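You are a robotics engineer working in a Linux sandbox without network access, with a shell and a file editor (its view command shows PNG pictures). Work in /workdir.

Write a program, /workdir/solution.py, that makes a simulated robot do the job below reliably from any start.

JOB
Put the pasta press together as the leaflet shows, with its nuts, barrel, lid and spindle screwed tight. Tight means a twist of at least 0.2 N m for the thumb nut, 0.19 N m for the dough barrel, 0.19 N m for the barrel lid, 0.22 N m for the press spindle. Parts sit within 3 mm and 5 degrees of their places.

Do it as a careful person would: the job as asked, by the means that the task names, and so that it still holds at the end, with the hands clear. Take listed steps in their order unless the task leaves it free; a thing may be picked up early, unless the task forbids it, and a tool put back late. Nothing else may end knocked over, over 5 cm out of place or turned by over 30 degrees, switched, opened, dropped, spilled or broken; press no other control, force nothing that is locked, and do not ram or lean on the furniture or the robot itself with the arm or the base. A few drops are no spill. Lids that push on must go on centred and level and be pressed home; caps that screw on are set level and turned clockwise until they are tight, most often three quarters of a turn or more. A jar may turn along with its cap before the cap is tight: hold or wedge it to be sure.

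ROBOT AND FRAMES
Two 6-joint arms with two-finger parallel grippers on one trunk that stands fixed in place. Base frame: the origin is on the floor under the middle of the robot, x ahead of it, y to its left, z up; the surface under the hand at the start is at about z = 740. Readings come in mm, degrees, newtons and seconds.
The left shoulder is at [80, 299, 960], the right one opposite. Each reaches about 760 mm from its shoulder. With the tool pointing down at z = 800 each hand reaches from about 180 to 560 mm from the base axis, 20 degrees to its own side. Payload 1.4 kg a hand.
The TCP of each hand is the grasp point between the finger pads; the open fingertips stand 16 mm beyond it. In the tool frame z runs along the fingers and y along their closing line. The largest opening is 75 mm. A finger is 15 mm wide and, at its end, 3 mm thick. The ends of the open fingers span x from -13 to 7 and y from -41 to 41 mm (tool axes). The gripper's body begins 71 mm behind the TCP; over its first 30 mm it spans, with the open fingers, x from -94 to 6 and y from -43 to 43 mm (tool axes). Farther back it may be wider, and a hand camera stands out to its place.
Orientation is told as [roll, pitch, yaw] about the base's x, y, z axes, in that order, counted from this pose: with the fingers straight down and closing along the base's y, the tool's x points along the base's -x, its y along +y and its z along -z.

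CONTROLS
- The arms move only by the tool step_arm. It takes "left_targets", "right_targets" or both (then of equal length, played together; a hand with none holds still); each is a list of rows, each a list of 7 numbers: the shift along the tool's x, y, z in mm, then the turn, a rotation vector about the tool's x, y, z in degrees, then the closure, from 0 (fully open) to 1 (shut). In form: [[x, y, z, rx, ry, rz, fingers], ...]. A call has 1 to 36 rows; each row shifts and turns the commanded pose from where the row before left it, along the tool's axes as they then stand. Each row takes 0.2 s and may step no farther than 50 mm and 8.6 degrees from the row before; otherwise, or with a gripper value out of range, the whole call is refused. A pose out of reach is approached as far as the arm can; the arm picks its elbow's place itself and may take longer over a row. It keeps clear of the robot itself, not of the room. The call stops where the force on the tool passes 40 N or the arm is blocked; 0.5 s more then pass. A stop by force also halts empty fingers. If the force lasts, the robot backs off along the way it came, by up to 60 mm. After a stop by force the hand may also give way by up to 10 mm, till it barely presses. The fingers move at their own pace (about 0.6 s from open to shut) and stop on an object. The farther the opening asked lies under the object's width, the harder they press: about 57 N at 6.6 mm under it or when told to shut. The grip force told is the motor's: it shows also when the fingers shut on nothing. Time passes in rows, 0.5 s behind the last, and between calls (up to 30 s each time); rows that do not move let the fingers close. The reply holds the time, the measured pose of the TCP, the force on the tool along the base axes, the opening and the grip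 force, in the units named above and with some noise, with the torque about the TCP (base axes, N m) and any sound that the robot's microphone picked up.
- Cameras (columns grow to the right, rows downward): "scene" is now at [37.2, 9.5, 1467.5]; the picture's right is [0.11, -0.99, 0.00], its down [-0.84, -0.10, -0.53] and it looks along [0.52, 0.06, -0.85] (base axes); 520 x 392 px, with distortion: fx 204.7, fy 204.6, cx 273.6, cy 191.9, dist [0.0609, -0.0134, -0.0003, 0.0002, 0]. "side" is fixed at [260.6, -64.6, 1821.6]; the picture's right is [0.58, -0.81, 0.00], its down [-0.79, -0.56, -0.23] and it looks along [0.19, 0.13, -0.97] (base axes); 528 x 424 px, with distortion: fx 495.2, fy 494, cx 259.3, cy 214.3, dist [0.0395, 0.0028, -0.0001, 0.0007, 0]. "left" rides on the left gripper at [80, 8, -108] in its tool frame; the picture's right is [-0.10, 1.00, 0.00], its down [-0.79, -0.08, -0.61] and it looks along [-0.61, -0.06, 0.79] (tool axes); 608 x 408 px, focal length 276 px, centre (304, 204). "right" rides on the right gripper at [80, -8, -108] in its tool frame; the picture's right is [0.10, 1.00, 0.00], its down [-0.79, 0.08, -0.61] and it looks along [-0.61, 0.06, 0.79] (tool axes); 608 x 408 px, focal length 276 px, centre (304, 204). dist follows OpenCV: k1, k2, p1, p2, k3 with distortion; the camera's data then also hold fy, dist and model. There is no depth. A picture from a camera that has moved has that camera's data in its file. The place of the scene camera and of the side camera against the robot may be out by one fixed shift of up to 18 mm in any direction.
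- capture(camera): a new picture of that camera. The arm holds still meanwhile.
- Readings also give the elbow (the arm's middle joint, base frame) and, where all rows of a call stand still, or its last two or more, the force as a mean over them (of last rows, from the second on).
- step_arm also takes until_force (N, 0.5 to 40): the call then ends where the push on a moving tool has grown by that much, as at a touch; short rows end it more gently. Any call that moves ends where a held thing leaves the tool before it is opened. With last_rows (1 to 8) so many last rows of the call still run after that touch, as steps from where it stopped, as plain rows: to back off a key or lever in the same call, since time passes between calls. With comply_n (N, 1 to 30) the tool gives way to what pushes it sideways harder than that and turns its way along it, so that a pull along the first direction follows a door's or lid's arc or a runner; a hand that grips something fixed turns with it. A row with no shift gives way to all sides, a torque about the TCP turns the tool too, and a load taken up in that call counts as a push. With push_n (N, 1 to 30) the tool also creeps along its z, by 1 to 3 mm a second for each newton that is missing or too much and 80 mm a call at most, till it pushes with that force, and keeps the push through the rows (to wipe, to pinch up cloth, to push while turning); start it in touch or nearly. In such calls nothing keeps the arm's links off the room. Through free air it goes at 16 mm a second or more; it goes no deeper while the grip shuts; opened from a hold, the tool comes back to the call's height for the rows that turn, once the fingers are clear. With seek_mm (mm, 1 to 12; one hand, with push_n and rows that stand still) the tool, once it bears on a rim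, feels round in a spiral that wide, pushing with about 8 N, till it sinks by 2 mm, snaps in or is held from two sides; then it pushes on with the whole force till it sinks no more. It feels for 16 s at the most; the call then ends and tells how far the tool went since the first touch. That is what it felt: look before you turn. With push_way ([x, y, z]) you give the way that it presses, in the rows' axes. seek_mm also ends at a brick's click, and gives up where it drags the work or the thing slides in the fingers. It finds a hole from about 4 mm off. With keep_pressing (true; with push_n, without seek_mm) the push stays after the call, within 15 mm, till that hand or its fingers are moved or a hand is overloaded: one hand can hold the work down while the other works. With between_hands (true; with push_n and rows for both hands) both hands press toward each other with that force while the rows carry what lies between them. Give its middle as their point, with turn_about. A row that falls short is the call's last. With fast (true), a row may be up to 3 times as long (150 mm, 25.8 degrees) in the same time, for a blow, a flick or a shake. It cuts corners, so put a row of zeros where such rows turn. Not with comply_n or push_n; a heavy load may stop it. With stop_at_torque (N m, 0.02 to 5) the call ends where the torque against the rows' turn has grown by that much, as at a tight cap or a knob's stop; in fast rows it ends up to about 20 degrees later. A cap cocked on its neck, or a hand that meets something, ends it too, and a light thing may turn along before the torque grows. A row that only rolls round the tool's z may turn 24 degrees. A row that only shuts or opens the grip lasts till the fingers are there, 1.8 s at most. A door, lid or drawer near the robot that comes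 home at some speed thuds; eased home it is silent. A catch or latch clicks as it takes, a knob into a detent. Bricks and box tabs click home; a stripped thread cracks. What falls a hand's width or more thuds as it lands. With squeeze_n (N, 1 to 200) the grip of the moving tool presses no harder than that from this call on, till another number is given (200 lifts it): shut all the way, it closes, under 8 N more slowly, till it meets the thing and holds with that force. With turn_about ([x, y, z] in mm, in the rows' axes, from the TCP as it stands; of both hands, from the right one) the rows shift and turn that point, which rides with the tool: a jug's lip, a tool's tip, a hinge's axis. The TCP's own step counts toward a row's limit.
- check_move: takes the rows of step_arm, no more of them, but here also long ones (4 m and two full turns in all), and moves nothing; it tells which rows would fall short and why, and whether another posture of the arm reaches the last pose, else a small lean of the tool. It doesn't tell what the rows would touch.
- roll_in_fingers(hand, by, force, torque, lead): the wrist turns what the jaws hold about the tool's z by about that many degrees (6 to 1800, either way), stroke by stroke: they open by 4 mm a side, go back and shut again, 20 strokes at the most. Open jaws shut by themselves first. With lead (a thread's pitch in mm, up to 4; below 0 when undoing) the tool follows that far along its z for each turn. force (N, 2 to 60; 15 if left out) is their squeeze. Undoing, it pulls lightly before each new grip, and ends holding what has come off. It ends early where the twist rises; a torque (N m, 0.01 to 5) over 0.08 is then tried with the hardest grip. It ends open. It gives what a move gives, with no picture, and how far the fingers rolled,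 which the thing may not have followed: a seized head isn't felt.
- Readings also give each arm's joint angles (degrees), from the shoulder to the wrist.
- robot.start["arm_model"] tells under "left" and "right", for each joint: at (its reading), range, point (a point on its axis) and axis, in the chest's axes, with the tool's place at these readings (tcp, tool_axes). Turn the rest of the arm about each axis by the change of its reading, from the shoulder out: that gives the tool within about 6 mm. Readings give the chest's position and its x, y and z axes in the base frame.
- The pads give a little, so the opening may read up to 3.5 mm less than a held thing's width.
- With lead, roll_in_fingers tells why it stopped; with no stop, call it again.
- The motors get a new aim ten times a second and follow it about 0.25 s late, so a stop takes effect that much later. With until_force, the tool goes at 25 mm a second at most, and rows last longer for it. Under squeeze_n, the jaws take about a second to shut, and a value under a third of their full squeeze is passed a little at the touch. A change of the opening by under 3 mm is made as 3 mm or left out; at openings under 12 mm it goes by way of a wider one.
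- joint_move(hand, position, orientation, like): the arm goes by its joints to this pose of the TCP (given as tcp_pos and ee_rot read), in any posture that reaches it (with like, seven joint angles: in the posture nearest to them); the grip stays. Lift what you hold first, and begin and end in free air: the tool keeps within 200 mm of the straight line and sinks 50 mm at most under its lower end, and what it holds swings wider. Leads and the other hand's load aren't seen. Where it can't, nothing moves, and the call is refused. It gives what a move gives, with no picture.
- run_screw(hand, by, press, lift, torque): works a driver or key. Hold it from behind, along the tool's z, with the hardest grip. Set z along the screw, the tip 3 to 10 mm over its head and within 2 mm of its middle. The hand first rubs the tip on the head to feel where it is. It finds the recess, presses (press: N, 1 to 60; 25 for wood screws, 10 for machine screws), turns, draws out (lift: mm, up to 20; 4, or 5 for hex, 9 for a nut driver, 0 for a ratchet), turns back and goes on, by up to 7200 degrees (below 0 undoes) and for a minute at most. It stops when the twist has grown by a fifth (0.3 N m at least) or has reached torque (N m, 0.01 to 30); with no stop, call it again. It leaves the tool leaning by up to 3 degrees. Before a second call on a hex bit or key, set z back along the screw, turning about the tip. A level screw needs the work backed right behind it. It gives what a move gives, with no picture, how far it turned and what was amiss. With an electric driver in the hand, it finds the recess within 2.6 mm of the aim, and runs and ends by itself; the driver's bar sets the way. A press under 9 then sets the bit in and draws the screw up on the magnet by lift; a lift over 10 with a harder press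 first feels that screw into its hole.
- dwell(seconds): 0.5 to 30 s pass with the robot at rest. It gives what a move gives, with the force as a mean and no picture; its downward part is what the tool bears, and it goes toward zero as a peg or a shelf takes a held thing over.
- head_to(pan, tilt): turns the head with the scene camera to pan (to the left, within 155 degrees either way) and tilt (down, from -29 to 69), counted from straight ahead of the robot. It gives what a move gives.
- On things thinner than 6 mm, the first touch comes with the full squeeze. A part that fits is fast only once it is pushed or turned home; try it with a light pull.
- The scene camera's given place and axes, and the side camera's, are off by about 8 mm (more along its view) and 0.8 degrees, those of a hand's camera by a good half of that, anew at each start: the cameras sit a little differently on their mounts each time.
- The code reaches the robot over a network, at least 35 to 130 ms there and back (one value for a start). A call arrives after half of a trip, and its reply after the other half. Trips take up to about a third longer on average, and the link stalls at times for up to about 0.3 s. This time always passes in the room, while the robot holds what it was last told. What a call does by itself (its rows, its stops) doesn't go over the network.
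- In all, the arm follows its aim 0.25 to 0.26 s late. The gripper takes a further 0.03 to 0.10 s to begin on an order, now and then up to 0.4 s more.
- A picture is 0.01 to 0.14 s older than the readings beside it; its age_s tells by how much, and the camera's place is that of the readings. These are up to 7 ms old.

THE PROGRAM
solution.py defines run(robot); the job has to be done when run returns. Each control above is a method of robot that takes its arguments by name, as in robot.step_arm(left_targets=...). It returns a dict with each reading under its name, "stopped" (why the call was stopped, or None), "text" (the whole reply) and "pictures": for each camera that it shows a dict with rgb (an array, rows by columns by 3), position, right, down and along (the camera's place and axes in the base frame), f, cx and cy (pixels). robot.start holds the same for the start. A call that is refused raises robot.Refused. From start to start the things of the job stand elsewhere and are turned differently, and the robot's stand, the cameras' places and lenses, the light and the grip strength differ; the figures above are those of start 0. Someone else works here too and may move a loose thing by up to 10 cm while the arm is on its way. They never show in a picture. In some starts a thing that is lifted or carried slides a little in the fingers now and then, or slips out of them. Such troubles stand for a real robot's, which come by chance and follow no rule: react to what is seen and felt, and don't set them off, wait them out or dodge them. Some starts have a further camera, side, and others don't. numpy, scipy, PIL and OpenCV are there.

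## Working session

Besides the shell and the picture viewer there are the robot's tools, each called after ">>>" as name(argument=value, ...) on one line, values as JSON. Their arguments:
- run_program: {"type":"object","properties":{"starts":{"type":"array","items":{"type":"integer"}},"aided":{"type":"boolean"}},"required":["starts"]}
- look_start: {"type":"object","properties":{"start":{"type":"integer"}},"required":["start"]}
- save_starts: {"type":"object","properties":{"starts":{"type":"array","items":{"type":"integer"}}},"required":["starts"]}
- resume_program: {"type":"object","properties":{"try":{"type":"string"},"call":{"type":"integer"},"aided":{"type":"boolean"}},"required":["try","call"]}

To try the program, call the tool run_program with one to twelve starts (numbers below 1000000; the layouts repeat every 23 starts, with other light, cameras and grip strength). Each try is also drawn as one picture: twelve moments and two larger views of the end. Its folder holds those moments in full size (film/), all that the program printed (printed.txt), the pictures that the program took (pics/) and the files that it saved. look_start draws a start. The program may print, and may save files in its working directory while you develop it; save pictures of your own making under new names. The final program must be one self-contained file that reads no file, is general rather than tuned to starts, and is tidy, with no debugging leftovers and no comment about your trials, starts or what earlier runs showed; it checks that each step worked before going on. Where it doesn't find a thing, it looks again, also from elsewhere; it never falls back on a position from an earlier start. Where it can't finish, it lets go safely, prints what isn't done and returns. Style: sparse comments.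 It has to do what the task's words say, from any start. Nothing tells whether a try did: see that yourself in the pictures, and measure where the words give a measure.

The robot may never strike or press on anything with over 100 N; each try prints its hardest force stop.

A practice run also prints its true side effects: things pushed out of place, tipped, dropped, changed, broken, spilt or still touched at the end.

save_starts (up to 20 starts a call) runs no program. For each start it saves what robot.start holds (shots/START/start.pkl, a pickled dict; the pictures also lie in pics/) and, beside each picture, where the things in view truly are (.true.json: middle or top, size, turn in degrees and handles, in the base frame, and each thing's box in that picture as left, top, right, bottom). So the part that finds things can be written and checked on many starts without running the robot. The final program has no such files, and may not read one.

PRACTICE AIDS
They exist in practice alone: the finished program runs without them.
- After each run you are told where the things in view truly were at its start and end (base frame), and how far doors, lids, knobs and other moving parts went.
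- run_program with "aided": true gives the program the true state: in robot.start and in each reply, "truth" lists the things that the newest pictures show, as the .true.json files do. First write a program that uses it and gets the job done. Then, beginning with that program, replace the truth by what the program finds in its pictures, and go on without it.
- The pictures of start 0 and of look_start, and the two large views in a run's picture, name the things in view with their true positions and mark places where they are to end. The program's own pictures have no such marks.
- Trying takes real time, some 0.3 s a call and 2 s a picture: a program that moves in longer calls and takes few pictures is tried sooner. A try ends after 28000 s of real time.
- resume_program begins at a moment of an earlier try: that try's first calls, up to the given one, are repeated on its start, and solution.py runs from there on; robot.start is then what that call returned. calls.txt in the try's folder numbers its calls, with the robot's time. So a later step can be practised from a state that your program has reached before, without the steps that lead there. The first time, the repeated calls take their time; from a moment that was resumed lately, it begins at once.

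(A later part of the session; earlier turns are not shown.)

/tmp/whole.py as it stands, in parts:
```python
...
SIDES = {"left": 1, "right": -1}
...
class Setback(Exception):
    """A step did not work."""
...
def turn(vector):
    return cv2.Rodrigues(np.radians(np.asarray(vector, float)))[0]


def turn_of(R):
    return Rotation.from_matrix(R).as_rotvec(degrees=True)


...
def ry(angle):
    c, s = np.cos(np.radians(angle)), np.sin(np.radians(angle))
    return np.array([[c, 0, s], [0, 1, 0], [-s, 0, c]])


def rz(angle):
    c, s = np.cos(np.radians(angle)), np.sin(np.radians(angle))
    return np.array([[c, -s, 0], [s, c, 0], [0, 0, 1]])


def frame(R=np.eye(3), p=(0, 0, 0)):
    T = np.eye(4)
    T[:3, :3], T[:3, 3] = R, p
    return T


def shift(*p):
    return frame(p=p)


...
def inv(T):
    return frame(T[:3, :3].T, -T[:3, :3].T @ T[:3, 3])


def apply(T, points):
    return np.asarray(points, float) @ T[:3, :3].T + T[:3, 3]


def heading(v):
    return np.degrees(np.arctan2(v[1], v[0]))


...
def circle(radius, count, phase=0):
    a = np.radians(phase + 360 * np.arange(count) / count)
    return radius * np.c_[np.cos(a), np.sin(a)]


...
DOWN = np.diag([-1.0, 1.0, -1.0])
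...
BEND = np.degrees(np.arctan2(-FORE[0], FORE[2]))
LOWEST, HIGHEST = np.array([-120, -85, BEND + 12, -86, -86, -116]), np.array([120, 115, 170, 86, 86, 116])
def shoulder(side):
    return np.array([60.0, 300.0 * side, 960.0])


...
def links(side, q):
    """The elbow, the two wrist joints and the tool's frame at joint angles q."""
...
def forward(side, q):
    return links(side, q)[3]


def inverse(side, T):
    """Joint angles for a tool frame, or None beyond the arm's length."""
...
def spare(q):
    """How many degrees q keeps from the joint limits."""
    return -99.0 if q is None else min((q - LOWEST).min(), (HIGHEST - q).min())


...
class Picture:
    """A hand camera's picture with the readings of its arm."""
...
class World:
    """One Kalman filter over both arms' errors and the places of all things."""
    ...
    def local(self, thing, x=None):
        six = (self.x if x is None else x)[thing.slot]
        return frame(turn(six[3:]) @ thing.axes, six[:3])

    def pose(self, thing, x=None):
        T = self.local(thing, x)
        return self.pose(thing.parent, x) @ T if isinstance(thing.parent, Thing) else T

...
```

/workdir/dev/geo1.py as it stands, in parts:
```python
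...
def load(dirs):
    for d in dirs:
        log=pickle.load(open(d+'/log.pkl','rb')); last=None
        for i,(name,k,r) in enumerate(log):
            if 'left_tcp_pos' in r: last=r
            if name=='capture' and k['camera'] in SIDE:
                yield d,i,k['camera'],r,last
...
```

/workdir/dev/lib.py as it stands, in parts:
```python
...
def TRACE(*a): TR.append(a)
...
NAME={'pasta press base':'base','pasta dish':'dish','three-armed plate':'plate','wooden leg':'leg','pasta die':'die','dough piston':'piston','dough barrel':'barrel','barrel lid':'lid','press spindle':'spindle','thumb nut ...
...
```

View /tmp/a.png

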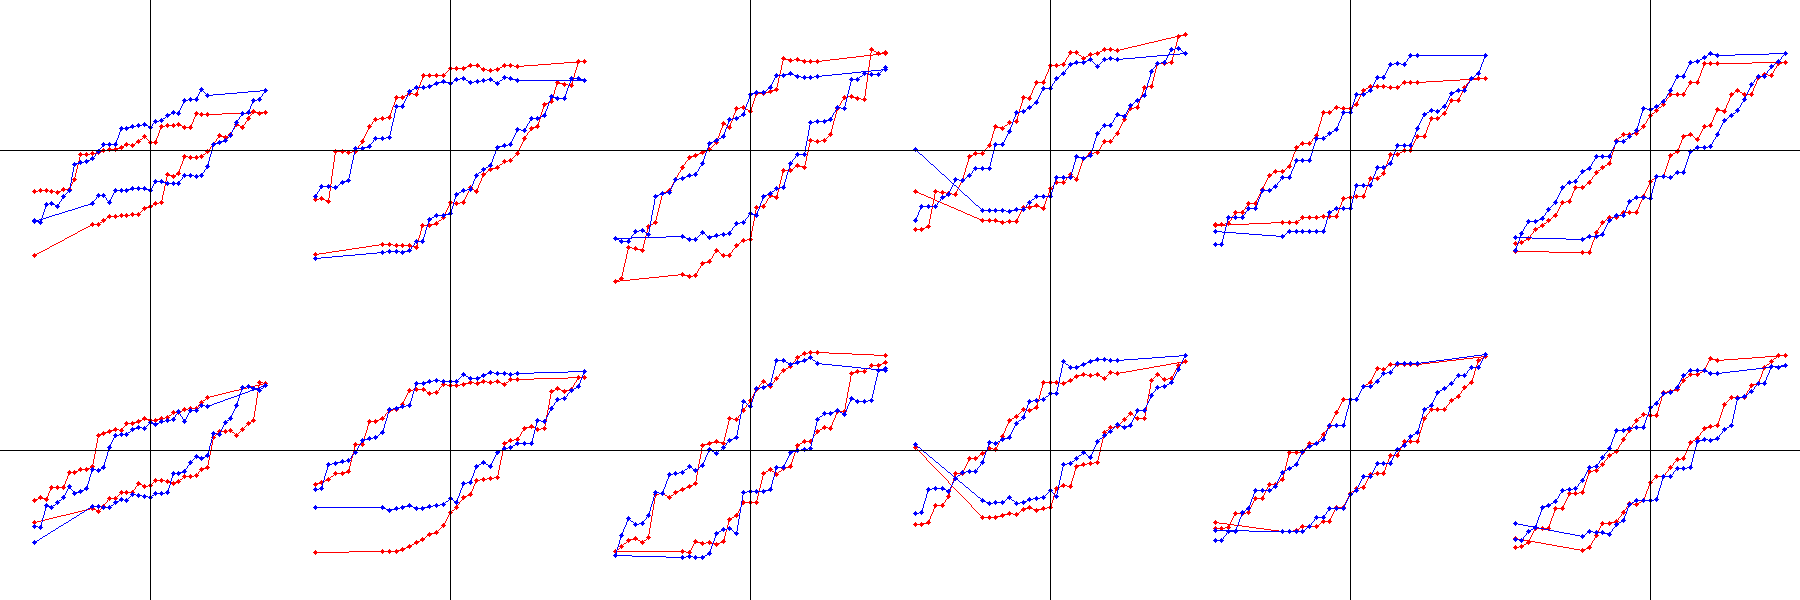

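```bash
cd /workdir/dev/src; cat > e_arm.py <<'E'


# ---------------------------------------------------------------- clearance

def gripper_balls(gap):
    """Balls (x, y, z, radius) in the tool frame that fill the fingers, the gripper's body and the camera."""
    balls = []
    for z in (14.5, 9, 3, -4, -12, -21, -31, -42, -54):
        radius = np.interp(-z, [-15, 16, 53], [1.5, 3.2, 11.5])
        far = np.interp(-z, [-16.5, 2, 48, 64], [-3, -18, -48, -58])
        count = int((8 - far) / max(1.6 * radius, 6)) + 2
        balls += [(x, s * (gap / 2 + radius), z, radius)
                  for x in np.linspace(far + radius, 8 - radius, count) for s in (1, -1)]
    wide = max(gap / 2 + 24, 45) - 16
    balls += [(x, y, z, 17) for x in (-8, -32, -56, -79) for y in np.linspace(-wide, wide, 5) for z in (-80, -98)]
    balls += [(-44, 0, z, 42) for z in (-125, -160)] + [(20, 0, -115, 18), (48, 0, -120, 22), (86, 0, -116, 36)]
    return np.array(balls)


def part_balls(shape, T):
    rims = [np.c_[circle(outer, int(np.clip(outer / 1.5, 6, 24))) + [x, y], np.zeros(int(np.clip(outer / 1.5, 6, 24)))]
            + [0, 0, z] for x, y, _, outer, foot, top in shape.tubes for z in (foot, top)]
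    points = apply(T, np.vstack(rims))
    return np.c_[points, np.zeros(len(points))]


def obstacles(world, but=()):
    """The things that are not held, as upright tubes in the base frame."""
    tubes = []
    for thing in world.things:
        if thing.known and thing not in but and thing.parent not in (1, -1):
            T = world.pose(thing)
            tubes += [(*apply(T, [x, y, 0])[:2], inner, outer, T[2, 3] + foot, T[2, 3] + top)
                      for x, y, inner, outer, foot, top in thing.shape.tubes]
    return np.array(tubes).reshape(-1, 6)


def clearance(balls, tubes):
    if not len(tubes):
        return 999.0
    r = norm(balls[:, None, :2] - tubes[:, :2], axis=2)
    across = np.maximum(r - tubes[:, 3], np.where(tubes[:, 2] > 0, tubes[:, 2] - r, -999))
    along = np.maximum(tubes[:, 4] - balls[:, 2:3], balls[:, 2:3] - tubes[:, 5])
    apart = np.hypot(np.maximum(across, 0), np.maximum(along, 0)) + np.minimum(np.maximum(across, along), 0)
    return (apart - balls[:, 3:]).min()


def between(A, B, share):
    return frame(turn(share * turn_of(B[:3, :3] @ A[:3, :3].T)) @ A[:3, :3], (1 - share) * A[:3, 3] + share * B[:3, 3])


def raised(T, by):
    return shift(0, 0, by) @ T


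# ---------------------------------------------------------------- moving an arm

class Arm:
    """Moves one arm in true coordinates and works against its joints' friction."""
    PULSE_GAIN = np.array([.25, .28, .5, .3, .4, .45])

    def __init__(self, rig, name):
        self.rig, self.world, self.name, self.side = rig, rig.world, name, SIDES[name]
        self.trail = np.array([.3, 1.35, 1.0, 1.4, 1.05, 1.15])  # how far a moving joint trails its command
        self.droop = np.array([0, .25, 0, 0, 0, 0])
        self.breakaway = np.array([.9, 1.9, 1.7, 1.5, 1.3, 1.3])  # the pulse that just moves a resting joint
        self.opening, self.held, self.synced = 75.0, None, False
        self.q = self.aim = self.gap = self.force = self.moment = self.squeeze = None

    def read(self, reply):
        R = Rotation.from_euler("xyz", reply[self.name + "_ee_rot"], degrees=True).as_matrix() @ DOWN
        q = inverse(self.side, frame(R, reply[self.name + "_tcp_pos"]))
        if q is None or q[2] < BEND + 8:
            j = reply[self.name + "_joint angles"]
            q = np.array([-self.side * j[0], j[1], j[3], j[4], self.side * (90 - j[5]), -self.side * j[6]])
        self.q, self.gap, self.squeeze = q, reply[self.name + "_finger_gap"], reply[self.name + "_gripper_force"]
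        self.force, self.moment = np.array(reply[self.name + "_force"]), np.array(reply[self.name + "_moment"])
        if self.aim is None:
            self.aim = q

    def tool(self):
        return self.world.tool(self.side, self.q, self.q - self.aim)

    def joints(self, T, lag=np.zeros(6), rounds=3):
        """The readings at which the tool truly is at T; None out of reach."""
        near = T @ inv(self.tool()) @ forward(self.side, self.q)
        for _ in range(rounds):
            q = inverse(self.side, near)
            if q is None:
                return None
            near = near @ inv(self.world.tool(self.side, q, lag)) @ T
        return inverse(self.side, near)

    def balls(self, q, T, gap, load=None):
        elbow, first, second, nominal = links(self.side, q)
        own = gripper_balls(gap)
        limb = [first + k * (elbow - first) for k in (0, .2, .4, .7)] + [second]
        balls = [np.c_[apply(T, own[:, :3]), own[:, 3]], np.c_[apply(T @ inv(nominal), limb), np.full(5, 48)]]
        if load:
            balls.append(part_balls(load.shape, T @ self.world.local(load)))
        return np.vstack(balls)

    def send(self, aims, **options):
        """Plays joint aims, one row each unless they lie too far apart. Returns why it stopped, if it did."""
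        rows, at, T = [], self.aim, forward(self.side, self.aim)
        for aim in aims:
            D = inv(T) @ forward(self.side, aim)
            count = int(max(norm(D[:3, 3]) / 44, norm(turn_of(D[:3, :3])) / 7.8, abs(aim - at).max() / 8)) + 1
            for q in np.linspace(at, aim, count + 1)[1:]:
                D, T = inv(T) @ forward(self.side, q), forward(self.side, q)
                rows.append([*map(float, D[:3, 3]), *map(float, turn_of(D[:3, :3])), 1 - self.opening / 75])
            at = aim
        self.aim = at
        for i in range(0, len(rows), 36):
            stopped = self.rig.call("step_arm", **{self.name + "_targets": rows[i:i + 36]}, **options)["stopped"]
            if stopped:
                self.aim, self.synced = self.q - self.droop, False
                return stopped
        return None

    def sync(self):
        """Makes the commanded pose known again; only in free air."""
        T = forward(self.side, np.clip(self.q, LOWEST, HIGHEST))
        angles = Rotation.from_matrix(T[:3, :3] @ DOWN).as_euler("xyz", degrees=True)
        self.rig.call("joint_move", hand=self.name, position=T[:3, 3].tolist(), orientation=angles.tolist())
        self.aim, self.synced = inverse(self.side, T), True

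    def follow(self, path, **options):
        """Goes through joint readings, each joint led by as much as it trails."""
        aims, at, ways = [], self.q, np.zeros(6)
        for q in path:
            ways = np.where(abs(q - at) > .04, np.sign(q - at), ways)
            aims.append(np.clip(q + ways * self.trail - self.droop, LOWEST - [2, 2, 5, 2, 2, 2], HIGHEST + 2))
            at = q
        return self.send(aims + aims[-1:], **options)

    def line(self, start, goal, step):
        D = inv(start) @ goal
        count = int(max(norm(D[:3, 3]) / step, norm(turn_of(D[:3, :3])) / 7)) + 1
        path = [self.joints(between(start, goal, k / count), rounds=2) for k in range(1, count + 1)]
        if min(map(spare, path)) < -2:
            raise Setback("the way is out of reach")
        return path

    def glide(self, goal, step=15, **options):
        stopped = self.follow(self.line(self.tool(), goal, step), **options)
        if stopped and not options:
            raise Setback(f"the {self.name} arm was stopped: {stopped}")
        return stopped

    def near(self, T):
        """Joint readings for T or, out of reach, for a pose drawn in and leaning forward."""
        out = rz(heading(T[:3, 3] - shoulder(self.side)))
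        for k in range(25):
            q = self.joints(frame(out @ ry(-2 * k) @ out.T @ T[:3, :3], T[:3, 3] - 4 * k * out[:, 0]), rounds=2)
            if spare(q) > 0:
                return q
        raise Setback("no posture comes near the goal")

    def travel(self, goal):
        """Goes up, across and down to the goal, clear of all that is known."""
        def column(T, top):
            count = int(np.ceil((top - T[2, 3]) / 30))
            return [self.near(raised(T, by)) for by in np.linspace(0, top - T[2, 3], count + 1)]

        start, tubes, best = self.tool(), obstacles(self.world), None
        for rise in (0, 25, 50, 80, 110, 145, 180, 220):
            top = min(max(start[2, 3], goal[2, 3]) + rise, 1060)
            up, down = column(start, max(top, start[2, 3])), column(goal, max(top, goal[2, 3]))[::-1]
            way = norm(forward(self.side, up[-1])[:3, 3] - forward(self.side, down[0])[:3, 3])
            count = int(max(way / 14, abs(up[-1] - down[0]).max() / 4)) + 1
            room = min(clearance(self.balls(q, self.world.tool(self.side, q, np.zeros(6)),
                                            max(self.gap, self.opening), self.held), tubes)
                       for q in np.linspace(up[-1], down[0], count + 1))
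            if best is None or room > best[0]:
                best = room, up[1:] + list(np.linspace(up[-1], down[0], count // 3 + 2)[1:]) + down[1:]
            if room > 20 or (room > 3 and way < 15 and count < 3):
                break
        stopped = self.follow(best[1])
        if stopped:
            raise Setback(f"the {self.name} arm was stopped: {stopped}")
        if not self.synced:
            self.sync()

    def rates(self, point):
        """How a point on the tool and the tool's axes move with each joint."""
        T = forward(self.side, self.q)
        moved = [forward(self.side, self.q + .1 * unit) for unit in np.eye(6)]
        return np.array([np.r_[apply(M, point) - apply(T, point), turn_of(M[:3, :3] @ T[:3, :3].T)] for M in moved]).T * 10

    def pulse(self, change):
        """Moves joints by a fraction of a degree with a one-row pulse, and leaves them at rest."""
        before, wanted = self.q, abs(change) > .05
        size = np.sign(change) * wanted * (self.breakaway + np.minimum(abs(change) / self.PULSE_GAIN, 3))
        if self.send([before - self.droop + size, before - self.droop + change * wanted]):
            raise Setback(f"the {self.name} arm was stopped")
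        excess = ((self.q - before) * np.sign(change) - abs(change)) / self.PULSE_GAIN
        self.breakaway = np.clip(self.breakaway - .3 * wanted * np.clip(excess, -1, 1), .6, 2.8)

    def settle(self, goal, point=(0, 0, 0), across=1.0, along=1.5, twist=3.0, tries=7, dip=False):
        """Brings a point on the tool to where it is with the tool at goal. With dip, it is to get there
        by the shoulder joint alone, and stays at its height meanwhile."""
        limits = np.array([across, across, along, 1.2, 1.2, twist])
        for _ in range(tries):
            T, J = self.tool(), self.rates(point)
            error = np.r_[apply(goal, point) - apply(T, point), turn_of(goal[:3, :3] @ T[:3, :3].T)]
            if dip:
                error -= J[:, 1] * (error[2] + dip) / J[2, 1] * 0 + J[:, 1] * -dip / J[2, 1]
            TRACE("settle", error)
            if max(norm(error[:2]) / across, *(abs(error[2:]) / limits[2:])) < 1:
                return True
            weighted, effort = J / limits[:, None], np.diag([3, 1.5, 1.8, .8, .5, .5]) ** 2
            change = np.linalg.solve(weighted.T @ weighted + effort / max(1, norm(error / limits) / 3) ** 2,
                                     weighted.T @ (error / limits))
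            if abs(change).max() > 1.2:
                self.follow([self.q + change])
            else:
                self.pulse(change)
        return False

    def dip(self, depth):
        """Lowers the tool by the shoulder joint alone; the other joints rest in their friction."""
        change = np.eye(6)[1] * -depth / self.rates((0, 0, 0))[2, 1]
        return self.follow(np.linspace(self.q, self.q + change, int(abs(depth) / 3) + 2)[1:])

    def grip(self, opening, **options):
        self.opening = opening
        self.send([self.aim], **options)

    def look(self):
        shot = self.rig.call("capture", camera=self.name)["pictures"][self.name]
        return Picture(shot, self.side, self.q, self.q - self.aim, self.gap)


class Rig:
    def __init__(self, robot):
        self.robot, self.world = robot, World()
        self.arms = [Arm(self, name) for name in SIDES]
        for arm in self.arms:
            arm.read(robot.start)

    def call(self, control, **arguments):
        reply = getattr(self.robot, control)(**arguments)
        if "left_tcp_pos" in reply:
            for arm in self.arms:
                arm.read(reply)
        return reply
E
python3 - <<'E'
s=open('e_arm.py').read()
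s=s.replace("error -= J[:, 1] * (error[2] + dip) / J[2, 1] * 0 + J[:, 1] * -dip / J[2, 1]","error[:2] -= J[:2, 1] * error[2] / J[2, 1]\n                error[2:] -= J[2:, 1] * -dip / J[2, 1]")
s=s.replace('''tries=7, dip=False):
        """Brings a point on the tool to where it is with the tool at goal. With dip, it is to get there
        by the shoulder joint alone, and stays at its height meanwhile."""''','''tries=7, dip=0):
        """Brings a point on the tool to where it is with the tool at goal, or so that a dip will."""''')
open('e_arm.py','w').write(s)
E
cd ..; cat > t9.py <<'E'
from lib import *
import json
for s in range(23):
    T={}
    for f in glob.glob(f'../shots/{s}/pics/*.true.json')+glob.glob(f'../shots/{s+23}/pics/*.true.json'):
        d=json.load(open(f)); d=d if isinstance(d,list) else d.get('things',d)
        for t in d: T[t['name'],tuple(t['centre'][:2])]=t
    if s<23: print(s,len([k for k in T if k[0] in NAME]),[(t['name'][:12],t['centre'],t['size'],t['yaw']) for t in T.values() if 'leaf' in t['name']][:1],[t['centre'][:2] for t in T.values() if 'holder' in t['name']][:1],[t['centre'][:2] for t in T.values() if 'base' in t['name']])
E
python3 t9.py
```

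```text
0 15 [] [[525.0, -315.0]] [[519.0, 35.0]]
1 15 [] [[525.0, -465.0]] [[428.0, -169.0]]
2 15 [] [[525.0, -465.0]] [[528.0, -167.0]]
3 15 [] [[575.0, -515.0]] [[638.0, -174.0]]
4 15 [] [[525.0, -315.0]] [[503.0, 20.0]]
5 19 [] [[525.0, -365.0]] [[520.0, -18.0], [520.0, -19.0]]
6 14 [] [] [[578.0, -135.0]]
7 18 [] [] [[520.0, 70.0]]
8 15 [] [[575.0, -315.0]] [[524.0, 17.0]]
9 17 [] [[525.0, -315.0]] [[559.0, 28.0]]
10 20 [] [[575.0, -315.0]] [[597.0, 64.0], [597.0, 63.0]]
11 20 [] [[525.0, -365.0]] [[618.0, 3.0], [618.0, 4.0]]
12 15 [] [[525.0, -365.0]] [[407.0, 25.0]]
13 14 [] [] [[508.0, 67.0]]
14 18 [] [[525.0, -265.0]] [[520.0, 70.0]]
15 14 [] [] [[570.0, -80.0]]
16 15 [] [[525.0, -465.0]] [[520.0, -130.0]]
17 14 [] [] [[521.0, -38.0]]
18 15 [] [[525.0, -365.0]] [[483.0, -43.0]]
19 15 [] [[525.0, -415.0]] [[507.0, -34.0]]
20 15 [] [[525.0, -415.0]] [[503.0, -63.0]]
21 15 [] [[575.0, -365.0]] [[678.0, -1.0]]
22 15 [] [[525.0, -415.0]] [[539.0, -76.0]]
```

```bash
cd /workdir; ls; ls dev dev/src dev/exp; wc -l dev/src/*; cat dev/src/a_geometry.py dev/src/b_shapes.py
```

```text
dev
pics
runs
shots
solution.py
start0
dev:
boxpose.py
cal1.py
exp
fing.py
fing2.py
geo1.py
geo2.py
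geo3.py
geo4.py
k1.py
k2.py
kin0.py
lib.py
mont.py
src
t1.py
t2.py
t3.py
t4.py
t5.py
t6.py
t7.py
t8.py
t9.py
vis0.py

dev/exp:
e2.py
e3.py
e4.py
e5.py
e6.py

dev/src:
a_geometry.py
b_shapes.py
c_vision.py
d_finding.py
e_arm.py
  156 dev/src/a_geometry.py
  112 dev/src/b_shapes.py
  300 dev/src/c_vision.py
  126 dev/src/d_finding.py
  247 dev/src/e_arm.py
  941 total
"""Assembles the pasta press with the two arms, guided by the hand cameras. Units: mm, degrees."""
import cv2
import numpy as np
from numpy.linalg import norm
from scipy.spatial.transform import Rotation

TABLE = 740.0
SIDES = {"left": 1, "right": -1}
UP = np.array([0.0, 0.0, 1.0])


class Setback(Exception):
    """A step did not work."""


# ---------------------------------------------------------------- frames

def turn(vector):
    return cv2.Rodrigues(np.radians(np.asarray(vector, float)))[0]


def turn_of(R):
    return Rotation.from_matrix(R).as_rotvec(degrees=True)


def rx(angle):
    c, s = np.cos(np.radians(angle)), np.sin(np.radians(angle))
    return np.array([[1, 0, 0], [0, c, -s], [0, s, c]])


def ry(angle):
    c, s = np.cos(np.radians(angle)), np.sin(np.radians(angle))
    return np.array([[c, 0, s], [0, 1, 0], [-s, 0, c]])


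def rz(angle):
    c, s = np.cos(np.radians(angle)), np.sin(np.radians(angle))
    return np.array([[c, -s, 0], [s, c, 0], [0, 0, 1]])


def frame(R=np.eye(3), p=(0, 0, 0)):
    T = np.eye(4)
    T[:3, :3], T[:3, 3] = R, p
    return T


def shift(*p):
    return frame(p=p)


def nudge(six):
    return frame(turn(six[3:]), six[:3])


def inv(T):
    return frame(T[:3, :3].T, -T[:3, :3].T @ T[:3, 3])


def apply(T, points):
    return np.asarray(points, float) @ T[:3, :3].T + T[:3, 3]


def heading(v):
    return np.degrees(np.arctan2(v[1], v[0]))


def lean(T):
    return np.degrees(np.arccos(np.clip(T[2, 2], -1, 1)))


def wrap(angle, period=360):
    return (angle + period / 2) % period - period / 2


def circle(radius, count, phase=0):
    a = np.radians(phase + 360 * np.arange(count) / count)
    return radius * np.c_[np.cos(a), np.sin(a)]


# ---------------------------------------------------------------- arm kinematics

DOWN = np.diag([-1.0, 1.0, -1.0])
UPPER, FORE, WRIST, HAND = 264.0, np.array([-60.0, 0, 245]), 74.0, np.array([44.0, 0, 166.3])
BEND = np.degrees(np.arctan2(-FORE[0], FORE[2]))
LOWEST, HIGHEST = np.array([-120, -85, BEND + 12, -86, -86, -116]), np.array([120, 115, 170, 86, 86, 116])


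def shoulder(side):
    return np.array([60.0, 300.0 * side, 960.0])


def pointing(yaw, tilt=0):
    """Tool axes with the fingers down, leaning forward by tilt, and turned by yaw."""
    return rz(yaw) @ ry(-tilt) @ DOWN


def links(side, q):
    """The elbow, the two wrist joints and the tool's frame at joint angles q."""
    R = rz(q[0])
    elbow = shoulder(side) + R @ (ry(q[1]) @ [0, 0, UPPER] + [20, 0, 0])
    R = R @ ry(q[1] + q[2])
    first = elbow + R @ FORE
    R = R @ ry(q[3])
    second = first + R[:, 2] * WRIST
    R = R @ rx(q[4]) @ rz(q[5])
    return elbow, first, second, frame(R, second + R @ HAND)


def forward(side, q):
    return links(side, q)[3]


def inverse(side, T):
    """Joint angles for a tool frame, or None beyond the arm's length."""
    w = T[:3, 3] - T[:3, :3] @ HAND - shoulder(side)
    swing = heading(w)
    M = rz(-swing) @ T[:3, :3]
    pitch = np.degrees(np.arctan2(M[0, 2], M[2, 2])) % 360
    aside = -np.degrees(np.arcsin(np.clip(M[1, 2], -1, 1)))
    roll = heading(((ry(pitch) @ rx(aside)).T @ M)[:, 0])
    out = np.hypot(w[0], w[1]) - 20 - WRIST * np.sin(np.radians(pitch))
    up = w[2] - WRIST * np.cos(np.radians(pitch))
    fore = norm(FORE)
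    c = (out ** 2 + up ** 2 - UPPER ** 2 - fore ** 2) / (2 * UPPER * fore)
    if abs(c) > 1:
        return None
    fold = np.arccos(c)
    upper = np.degrees(np.arctan2(out, up) - np.arctan2(fore * np.sin(fold), UPPER + fore * c))
    elbow = np.degrees(fold) + BEND
    return np.array([swing, upper, elbow, pitch - upper - elbow, aside, roll])


def spare(q):
    """How many degrees q keeps from the joint limits."""
    return -99.0 if q is None else min((q - LOWEST).min(), (HIGHEST - q).min())


# An arm's errors: joint offsets, sag, backlash, shoulder place, camera mount and a local rest.
OFFSET, SAG, PLAY, STAND, MOUNT, REST = (slice(0, 6), slice(6, 9), slice(9, 15), slice(15, 21),
                                         slice(21, 27), slice(27, 33))
ERROR_MEAN = np.r_[np.zeros(6), .5, 1.2, 4, .18, .08, .03, .1, .15, .1, 0, 0, 0, 0, -.5, np.zeros(13)]
ERROR_SPREAD = np.r_[.4, .7, .9, 3, 2, 3, .5, 1.2, 3, .06, .06, .05, .2, .08, .25, 10, 6, 5, .3, .5, .3,
                     4, 4, 4, .35, .35, .35, .6, .6, .5, .13, .13, .13]


def true_tool(side, q, lag, errors, rest=1.0):
    """Where the tool truly is when the joints read q and trail their command by lag."""
    q = q + errors[OFFSET] + errors[PLAY] * np.clip(lag / [.4, 1, 1, 1, .6, 1], -1, 1)
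    levers = np.sin(np.radians([q[1], q[1] + q[2] - BEND, q[1] + q[2] + q[3]])) * [.79, .4, .11]
    q[1:4] += errors[SAG] * np.cumsum(levers[::-1])[::-1]
    stand = shift(*shoulder(side)) @ nudge(errors[STAND]) @ shift(*-shoulder(side))
    return stand @ forward(side, q) @ nudge(rest * errors[REST])


def mount(side, errors):
    return frame(rz(90 + 5.6 * side) @ rx(-37.75), [79.9, 7.8 * side, -107.7]) @ nudge(errors[MOUNT])


# ---------------------------------------------------------------- the parts

class Shape:
    """Edges and bulk of a part in its own frame, whose origin is the middle of its foot."""

    def __init__(self, rings=(), bars=(), tubes=(), patches=(), period=0):
        self.rings = rings      # x, y, radius, z
        self.bars = bars        # one end, other end, radius
        self.tubes = tubes      # x, y, inner radius, outer radius, foot, top
        self.patches = patches  # colour, inner radius, outer radius, z
        self.period = period    # the turn after which it looks the same; 0 if round
        self.radius = max((np.hypot(t[0], t[1]) + t[3] for t in tubes), default=0)
        self.core = self.radius if self.radius > 80 else min(self.radius, 33)
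        self.height = max((t[5] for t in tubes), default=0)


def post(radius, foot, top, x=0, y=0):
    return (x, y, foot), (x, y, top), radius


RODS = circle(66, 3, 90)
ARM_EDGES = [(rz(a) @ [y, 36, 6], rz(a) @ [y, 57, 6], 0) for a in (0, 120, 240) for y in (-10, 10)]
DISC = Shape([(0, 0, 81.6, 11.2), (0, 0, 81.7, 1)], [], [(0, 0, 0, 81.6, 0, 11.2)], [("red", 40, 78, 12)])
SHAPES = {
    "base": Shape(DISC.rings + [(x, y, 3.5, 95) for x, y in RODS], [post(4, 14, 93, x, y) for x, y in RODS],
                  DISC.tubes + [(x, y, 0, 3.7, 0, 95) for x, y in RODS], DISC.patches, 120),
    "dish": Shape([(0, 0, 49.8, 26), (0, 0, 46.2, 26), (0, 0, 46.2, 6)], [],
                  [(0, 0, 46.2, 49.8, 16, 26), (0, 0, 0, 46.2, 0, 9), (0, 0, 44, 47, 6, 16)],
                  [("white", 0, 44, 26)]),
    "leg": Shape([(0, 0, 10.9, 60), (0, 0, 4.5, 60), (0, 0, 10.9, 0)], [post(10.9, 0, 60)],
                 [(0, 0, 0, 10.9, 0, 60)], [("wood", 6, 10, 60), ("dark", 0, 3, 60)]),
    "plate": Shape([(x, y, r, 6) for x, y in RODS for r in (5, 12.5)] + [(0, 0, 22.5, 18), (0, 0, 25.5, 18)],
                   ARM_EDGES,
                   [(0, 0, 22.5, 25.5, 0, 18), (0, 0, 19, 33.5, 0, 6)]
                   + [(k * x, k * y, 0, r, 0, 6) for x, y in RODS for k, r in ((1, 12.5), (.66, 10))],
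                   [("steel", 24, 32, 10)], 120),
    "nut": Shape([(0, 0, 13.3, 14), (0, 0, 4, 14), (0, 0, 13.3, 0)], [], [(0, 0, 0, 13.3, 0, 14)],
                 [("brass", 6, 12, 14), ("dark", 0, 2.5, 14)]),
    "die": Shape([(0, 0, 21.5, 17.5), (0, 0, 21.5, 0)], [], [(0, 0, 0, 21.5, 0, 17.5)],
                 [("brass", 17, 20, 18), ("brass", 0, 7, 18), ("spotted", 11, 14, 18)]),
    "barrel": Shape([(0, 0, 22.6, 77), (0, 0, 28.8, 68)], [],
                    [(0, 0, 22.6, 25.5, 0, 77), (0, 0, 22.6, 28.8, 0, 68)],
                    [("steel", 23, 26, 77), ("dark", 0, 19, 77)]),
    "piston": Shape([(0, 0, 21.8, 19.3), (0, 0, 22, 0), (0, 0, 6.5, 41)], [post(7, 20, 40)],
                    [(0, 0, 0, 21.8, 0, 19.3), (0, 0, 0, 6.5, 0, 41)], [("white", 0, 19, 20)]),
    "lid": Shape([(0, 0, 29, 16), (0, 0, 29, 0), (0, 0, 5.2, 21)], [],
                 [(0, 0, 0, 29, 0, 16), (0, 0, 0, 12, 0, 21)], [("red", 8, 26, 16)]),
    "spindle": Shape([(0, 0, 11.8, 55)], [((13 * s, 0, 44), (31 * s, 0, 44), 6) for s in (1, -1)] + [post(4.5, 3, 31)],
                     [(0, 0, 0, 4.3, 0, 33), (0, 0, 0, 12, 33, 55)] + [(x, 0, 0, 5.5, 39, 49) for x in (-27, -17, 17, 27)],
                     [("steel", 0, 10, 55)], 180),
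    "holder": Shape([(0, 0, 5.7, 30), (0, 0, 27.6, 28.5), (0, 0, 27.6, 0)], [], [(0, 0, 0, 27.6, 0, 28.5)],
                    [("wood", 9, 25, 30), ("dark", 0, 3.5, 30)]),
}

# A finger's corners in the tool frame; y counts outward from its pad.
FINGER = np.array([[8.2, 0, 11.4], [7.3, 2.4, 13.3], [5, 1.7, 16.5], [-2.1, 0, 16.5], [-4, 2, 16.5], [-17.9, 0, -2],
                   [-47.8, 0, -48], [8.5, 0, -64], [8.9, 6.4, -16], [9.1, 21.8, -53], [8, 23.5, -64]])


def finger_edges(gap):
    ends = [(FINGER[1], FINGER[8]), (FINGER[8], FINGER[9]), (FINGER[0], FINGER[1])]
    if gap > 60:
        ends += [(FINGER[3], FINGER[5]), (FINGER[5], FINGER[6])]
    return Shape(bars=[((a + [0, gap / 2, 0]) * [1, s, 1], (b + [0, gap / 2, 0]) * [1, s, 1], 0)
                       for a, b in ends for s in (1, -1)])


def hidden(points, eye, tubes, skin=.35):
    """Which points the tubes hide from the eye."""
    out = np.zeros(len(points), bool)
    d = eye - points
    dz = np.where(abs(d[:, 2]) < 1e-6, 1e-6, d[:, 2])
    a = (d[:, :2] ** 2).sum(1) + 1e-9
    for x, y, inner, outer, foot, top in tubes:
        p = points[:, :2] - [x, y]
        t0, t1 = (foot + skin - points[:, 2]) / dz, (top - skin - points[:, 2]) / dz
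        b, c = (p * d[:, :2]).sum(1), (p ** 2).sum(1)
        root = np.sqrt(np.maximum(b * b - a * (c - (outer - skin) ** 2), 0))
        enter = np.maximum(np.maximum(np.minimum(t0, t1), (-b - root) / a), 0)
        leave = np.minimum(np.minimum(np.maximum(t0, t1), (root - b) / a), 1)
        hit = enter < leave
        if inner:
            far = np.maximum(c + 2 * b * enter + a * enter ** 2, c + 2 * b * leave + a * leave ** 2)
            hit &= far > (inner + skin) ** 2
        out |= hit
    return out


def outline(shape, eye, step):
    """Points on the shape's edges as seen from the eye, and the edges' directions there."""
    points, ways = [], []
    for x, y, radius, z in shape.rings:
        spokes = circle(1, int(np.clip(6.3 * radius / step, 10, 90)))
        points.append(np.c_[radius * spokes + [x, y], np.full(len(spokes), z)])
        ways.append(np.c_[-spokes[:, 1], spokes[:, 0], np.zeros(len(spokes))])
    for a, b, radius in shape.bars:
        a, way = np.array(a, float), np.subtract(b, a)
        axis = way / norm(way)
        off = eye - a - axis * ((eye - a) @ axis)
        if norm(off) < 1.5 * radius + 1:
            continue
        seen = norm(way) * norm(off) / norm(eye - a)
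        along = a + np.linspace(0, 1, int(np.clip(seen / step, 2, 20)) + 2)[1:-1, None] * way
        c = radius / norm(off)
        for s in (1, -1) if radius else (1,):
            points.append(along + c * (c * off + s * np.sqrt(1 - c * c) * np.cross(axis, off)))
            ways.append(np.tile(axis, (len(along), 1)))
    points, ways = np.concatenate(points), np.concatenate(ways)
    shown = ~hidden(points, eye, shape.tubes)
    return points[shown], ways[shown]
```

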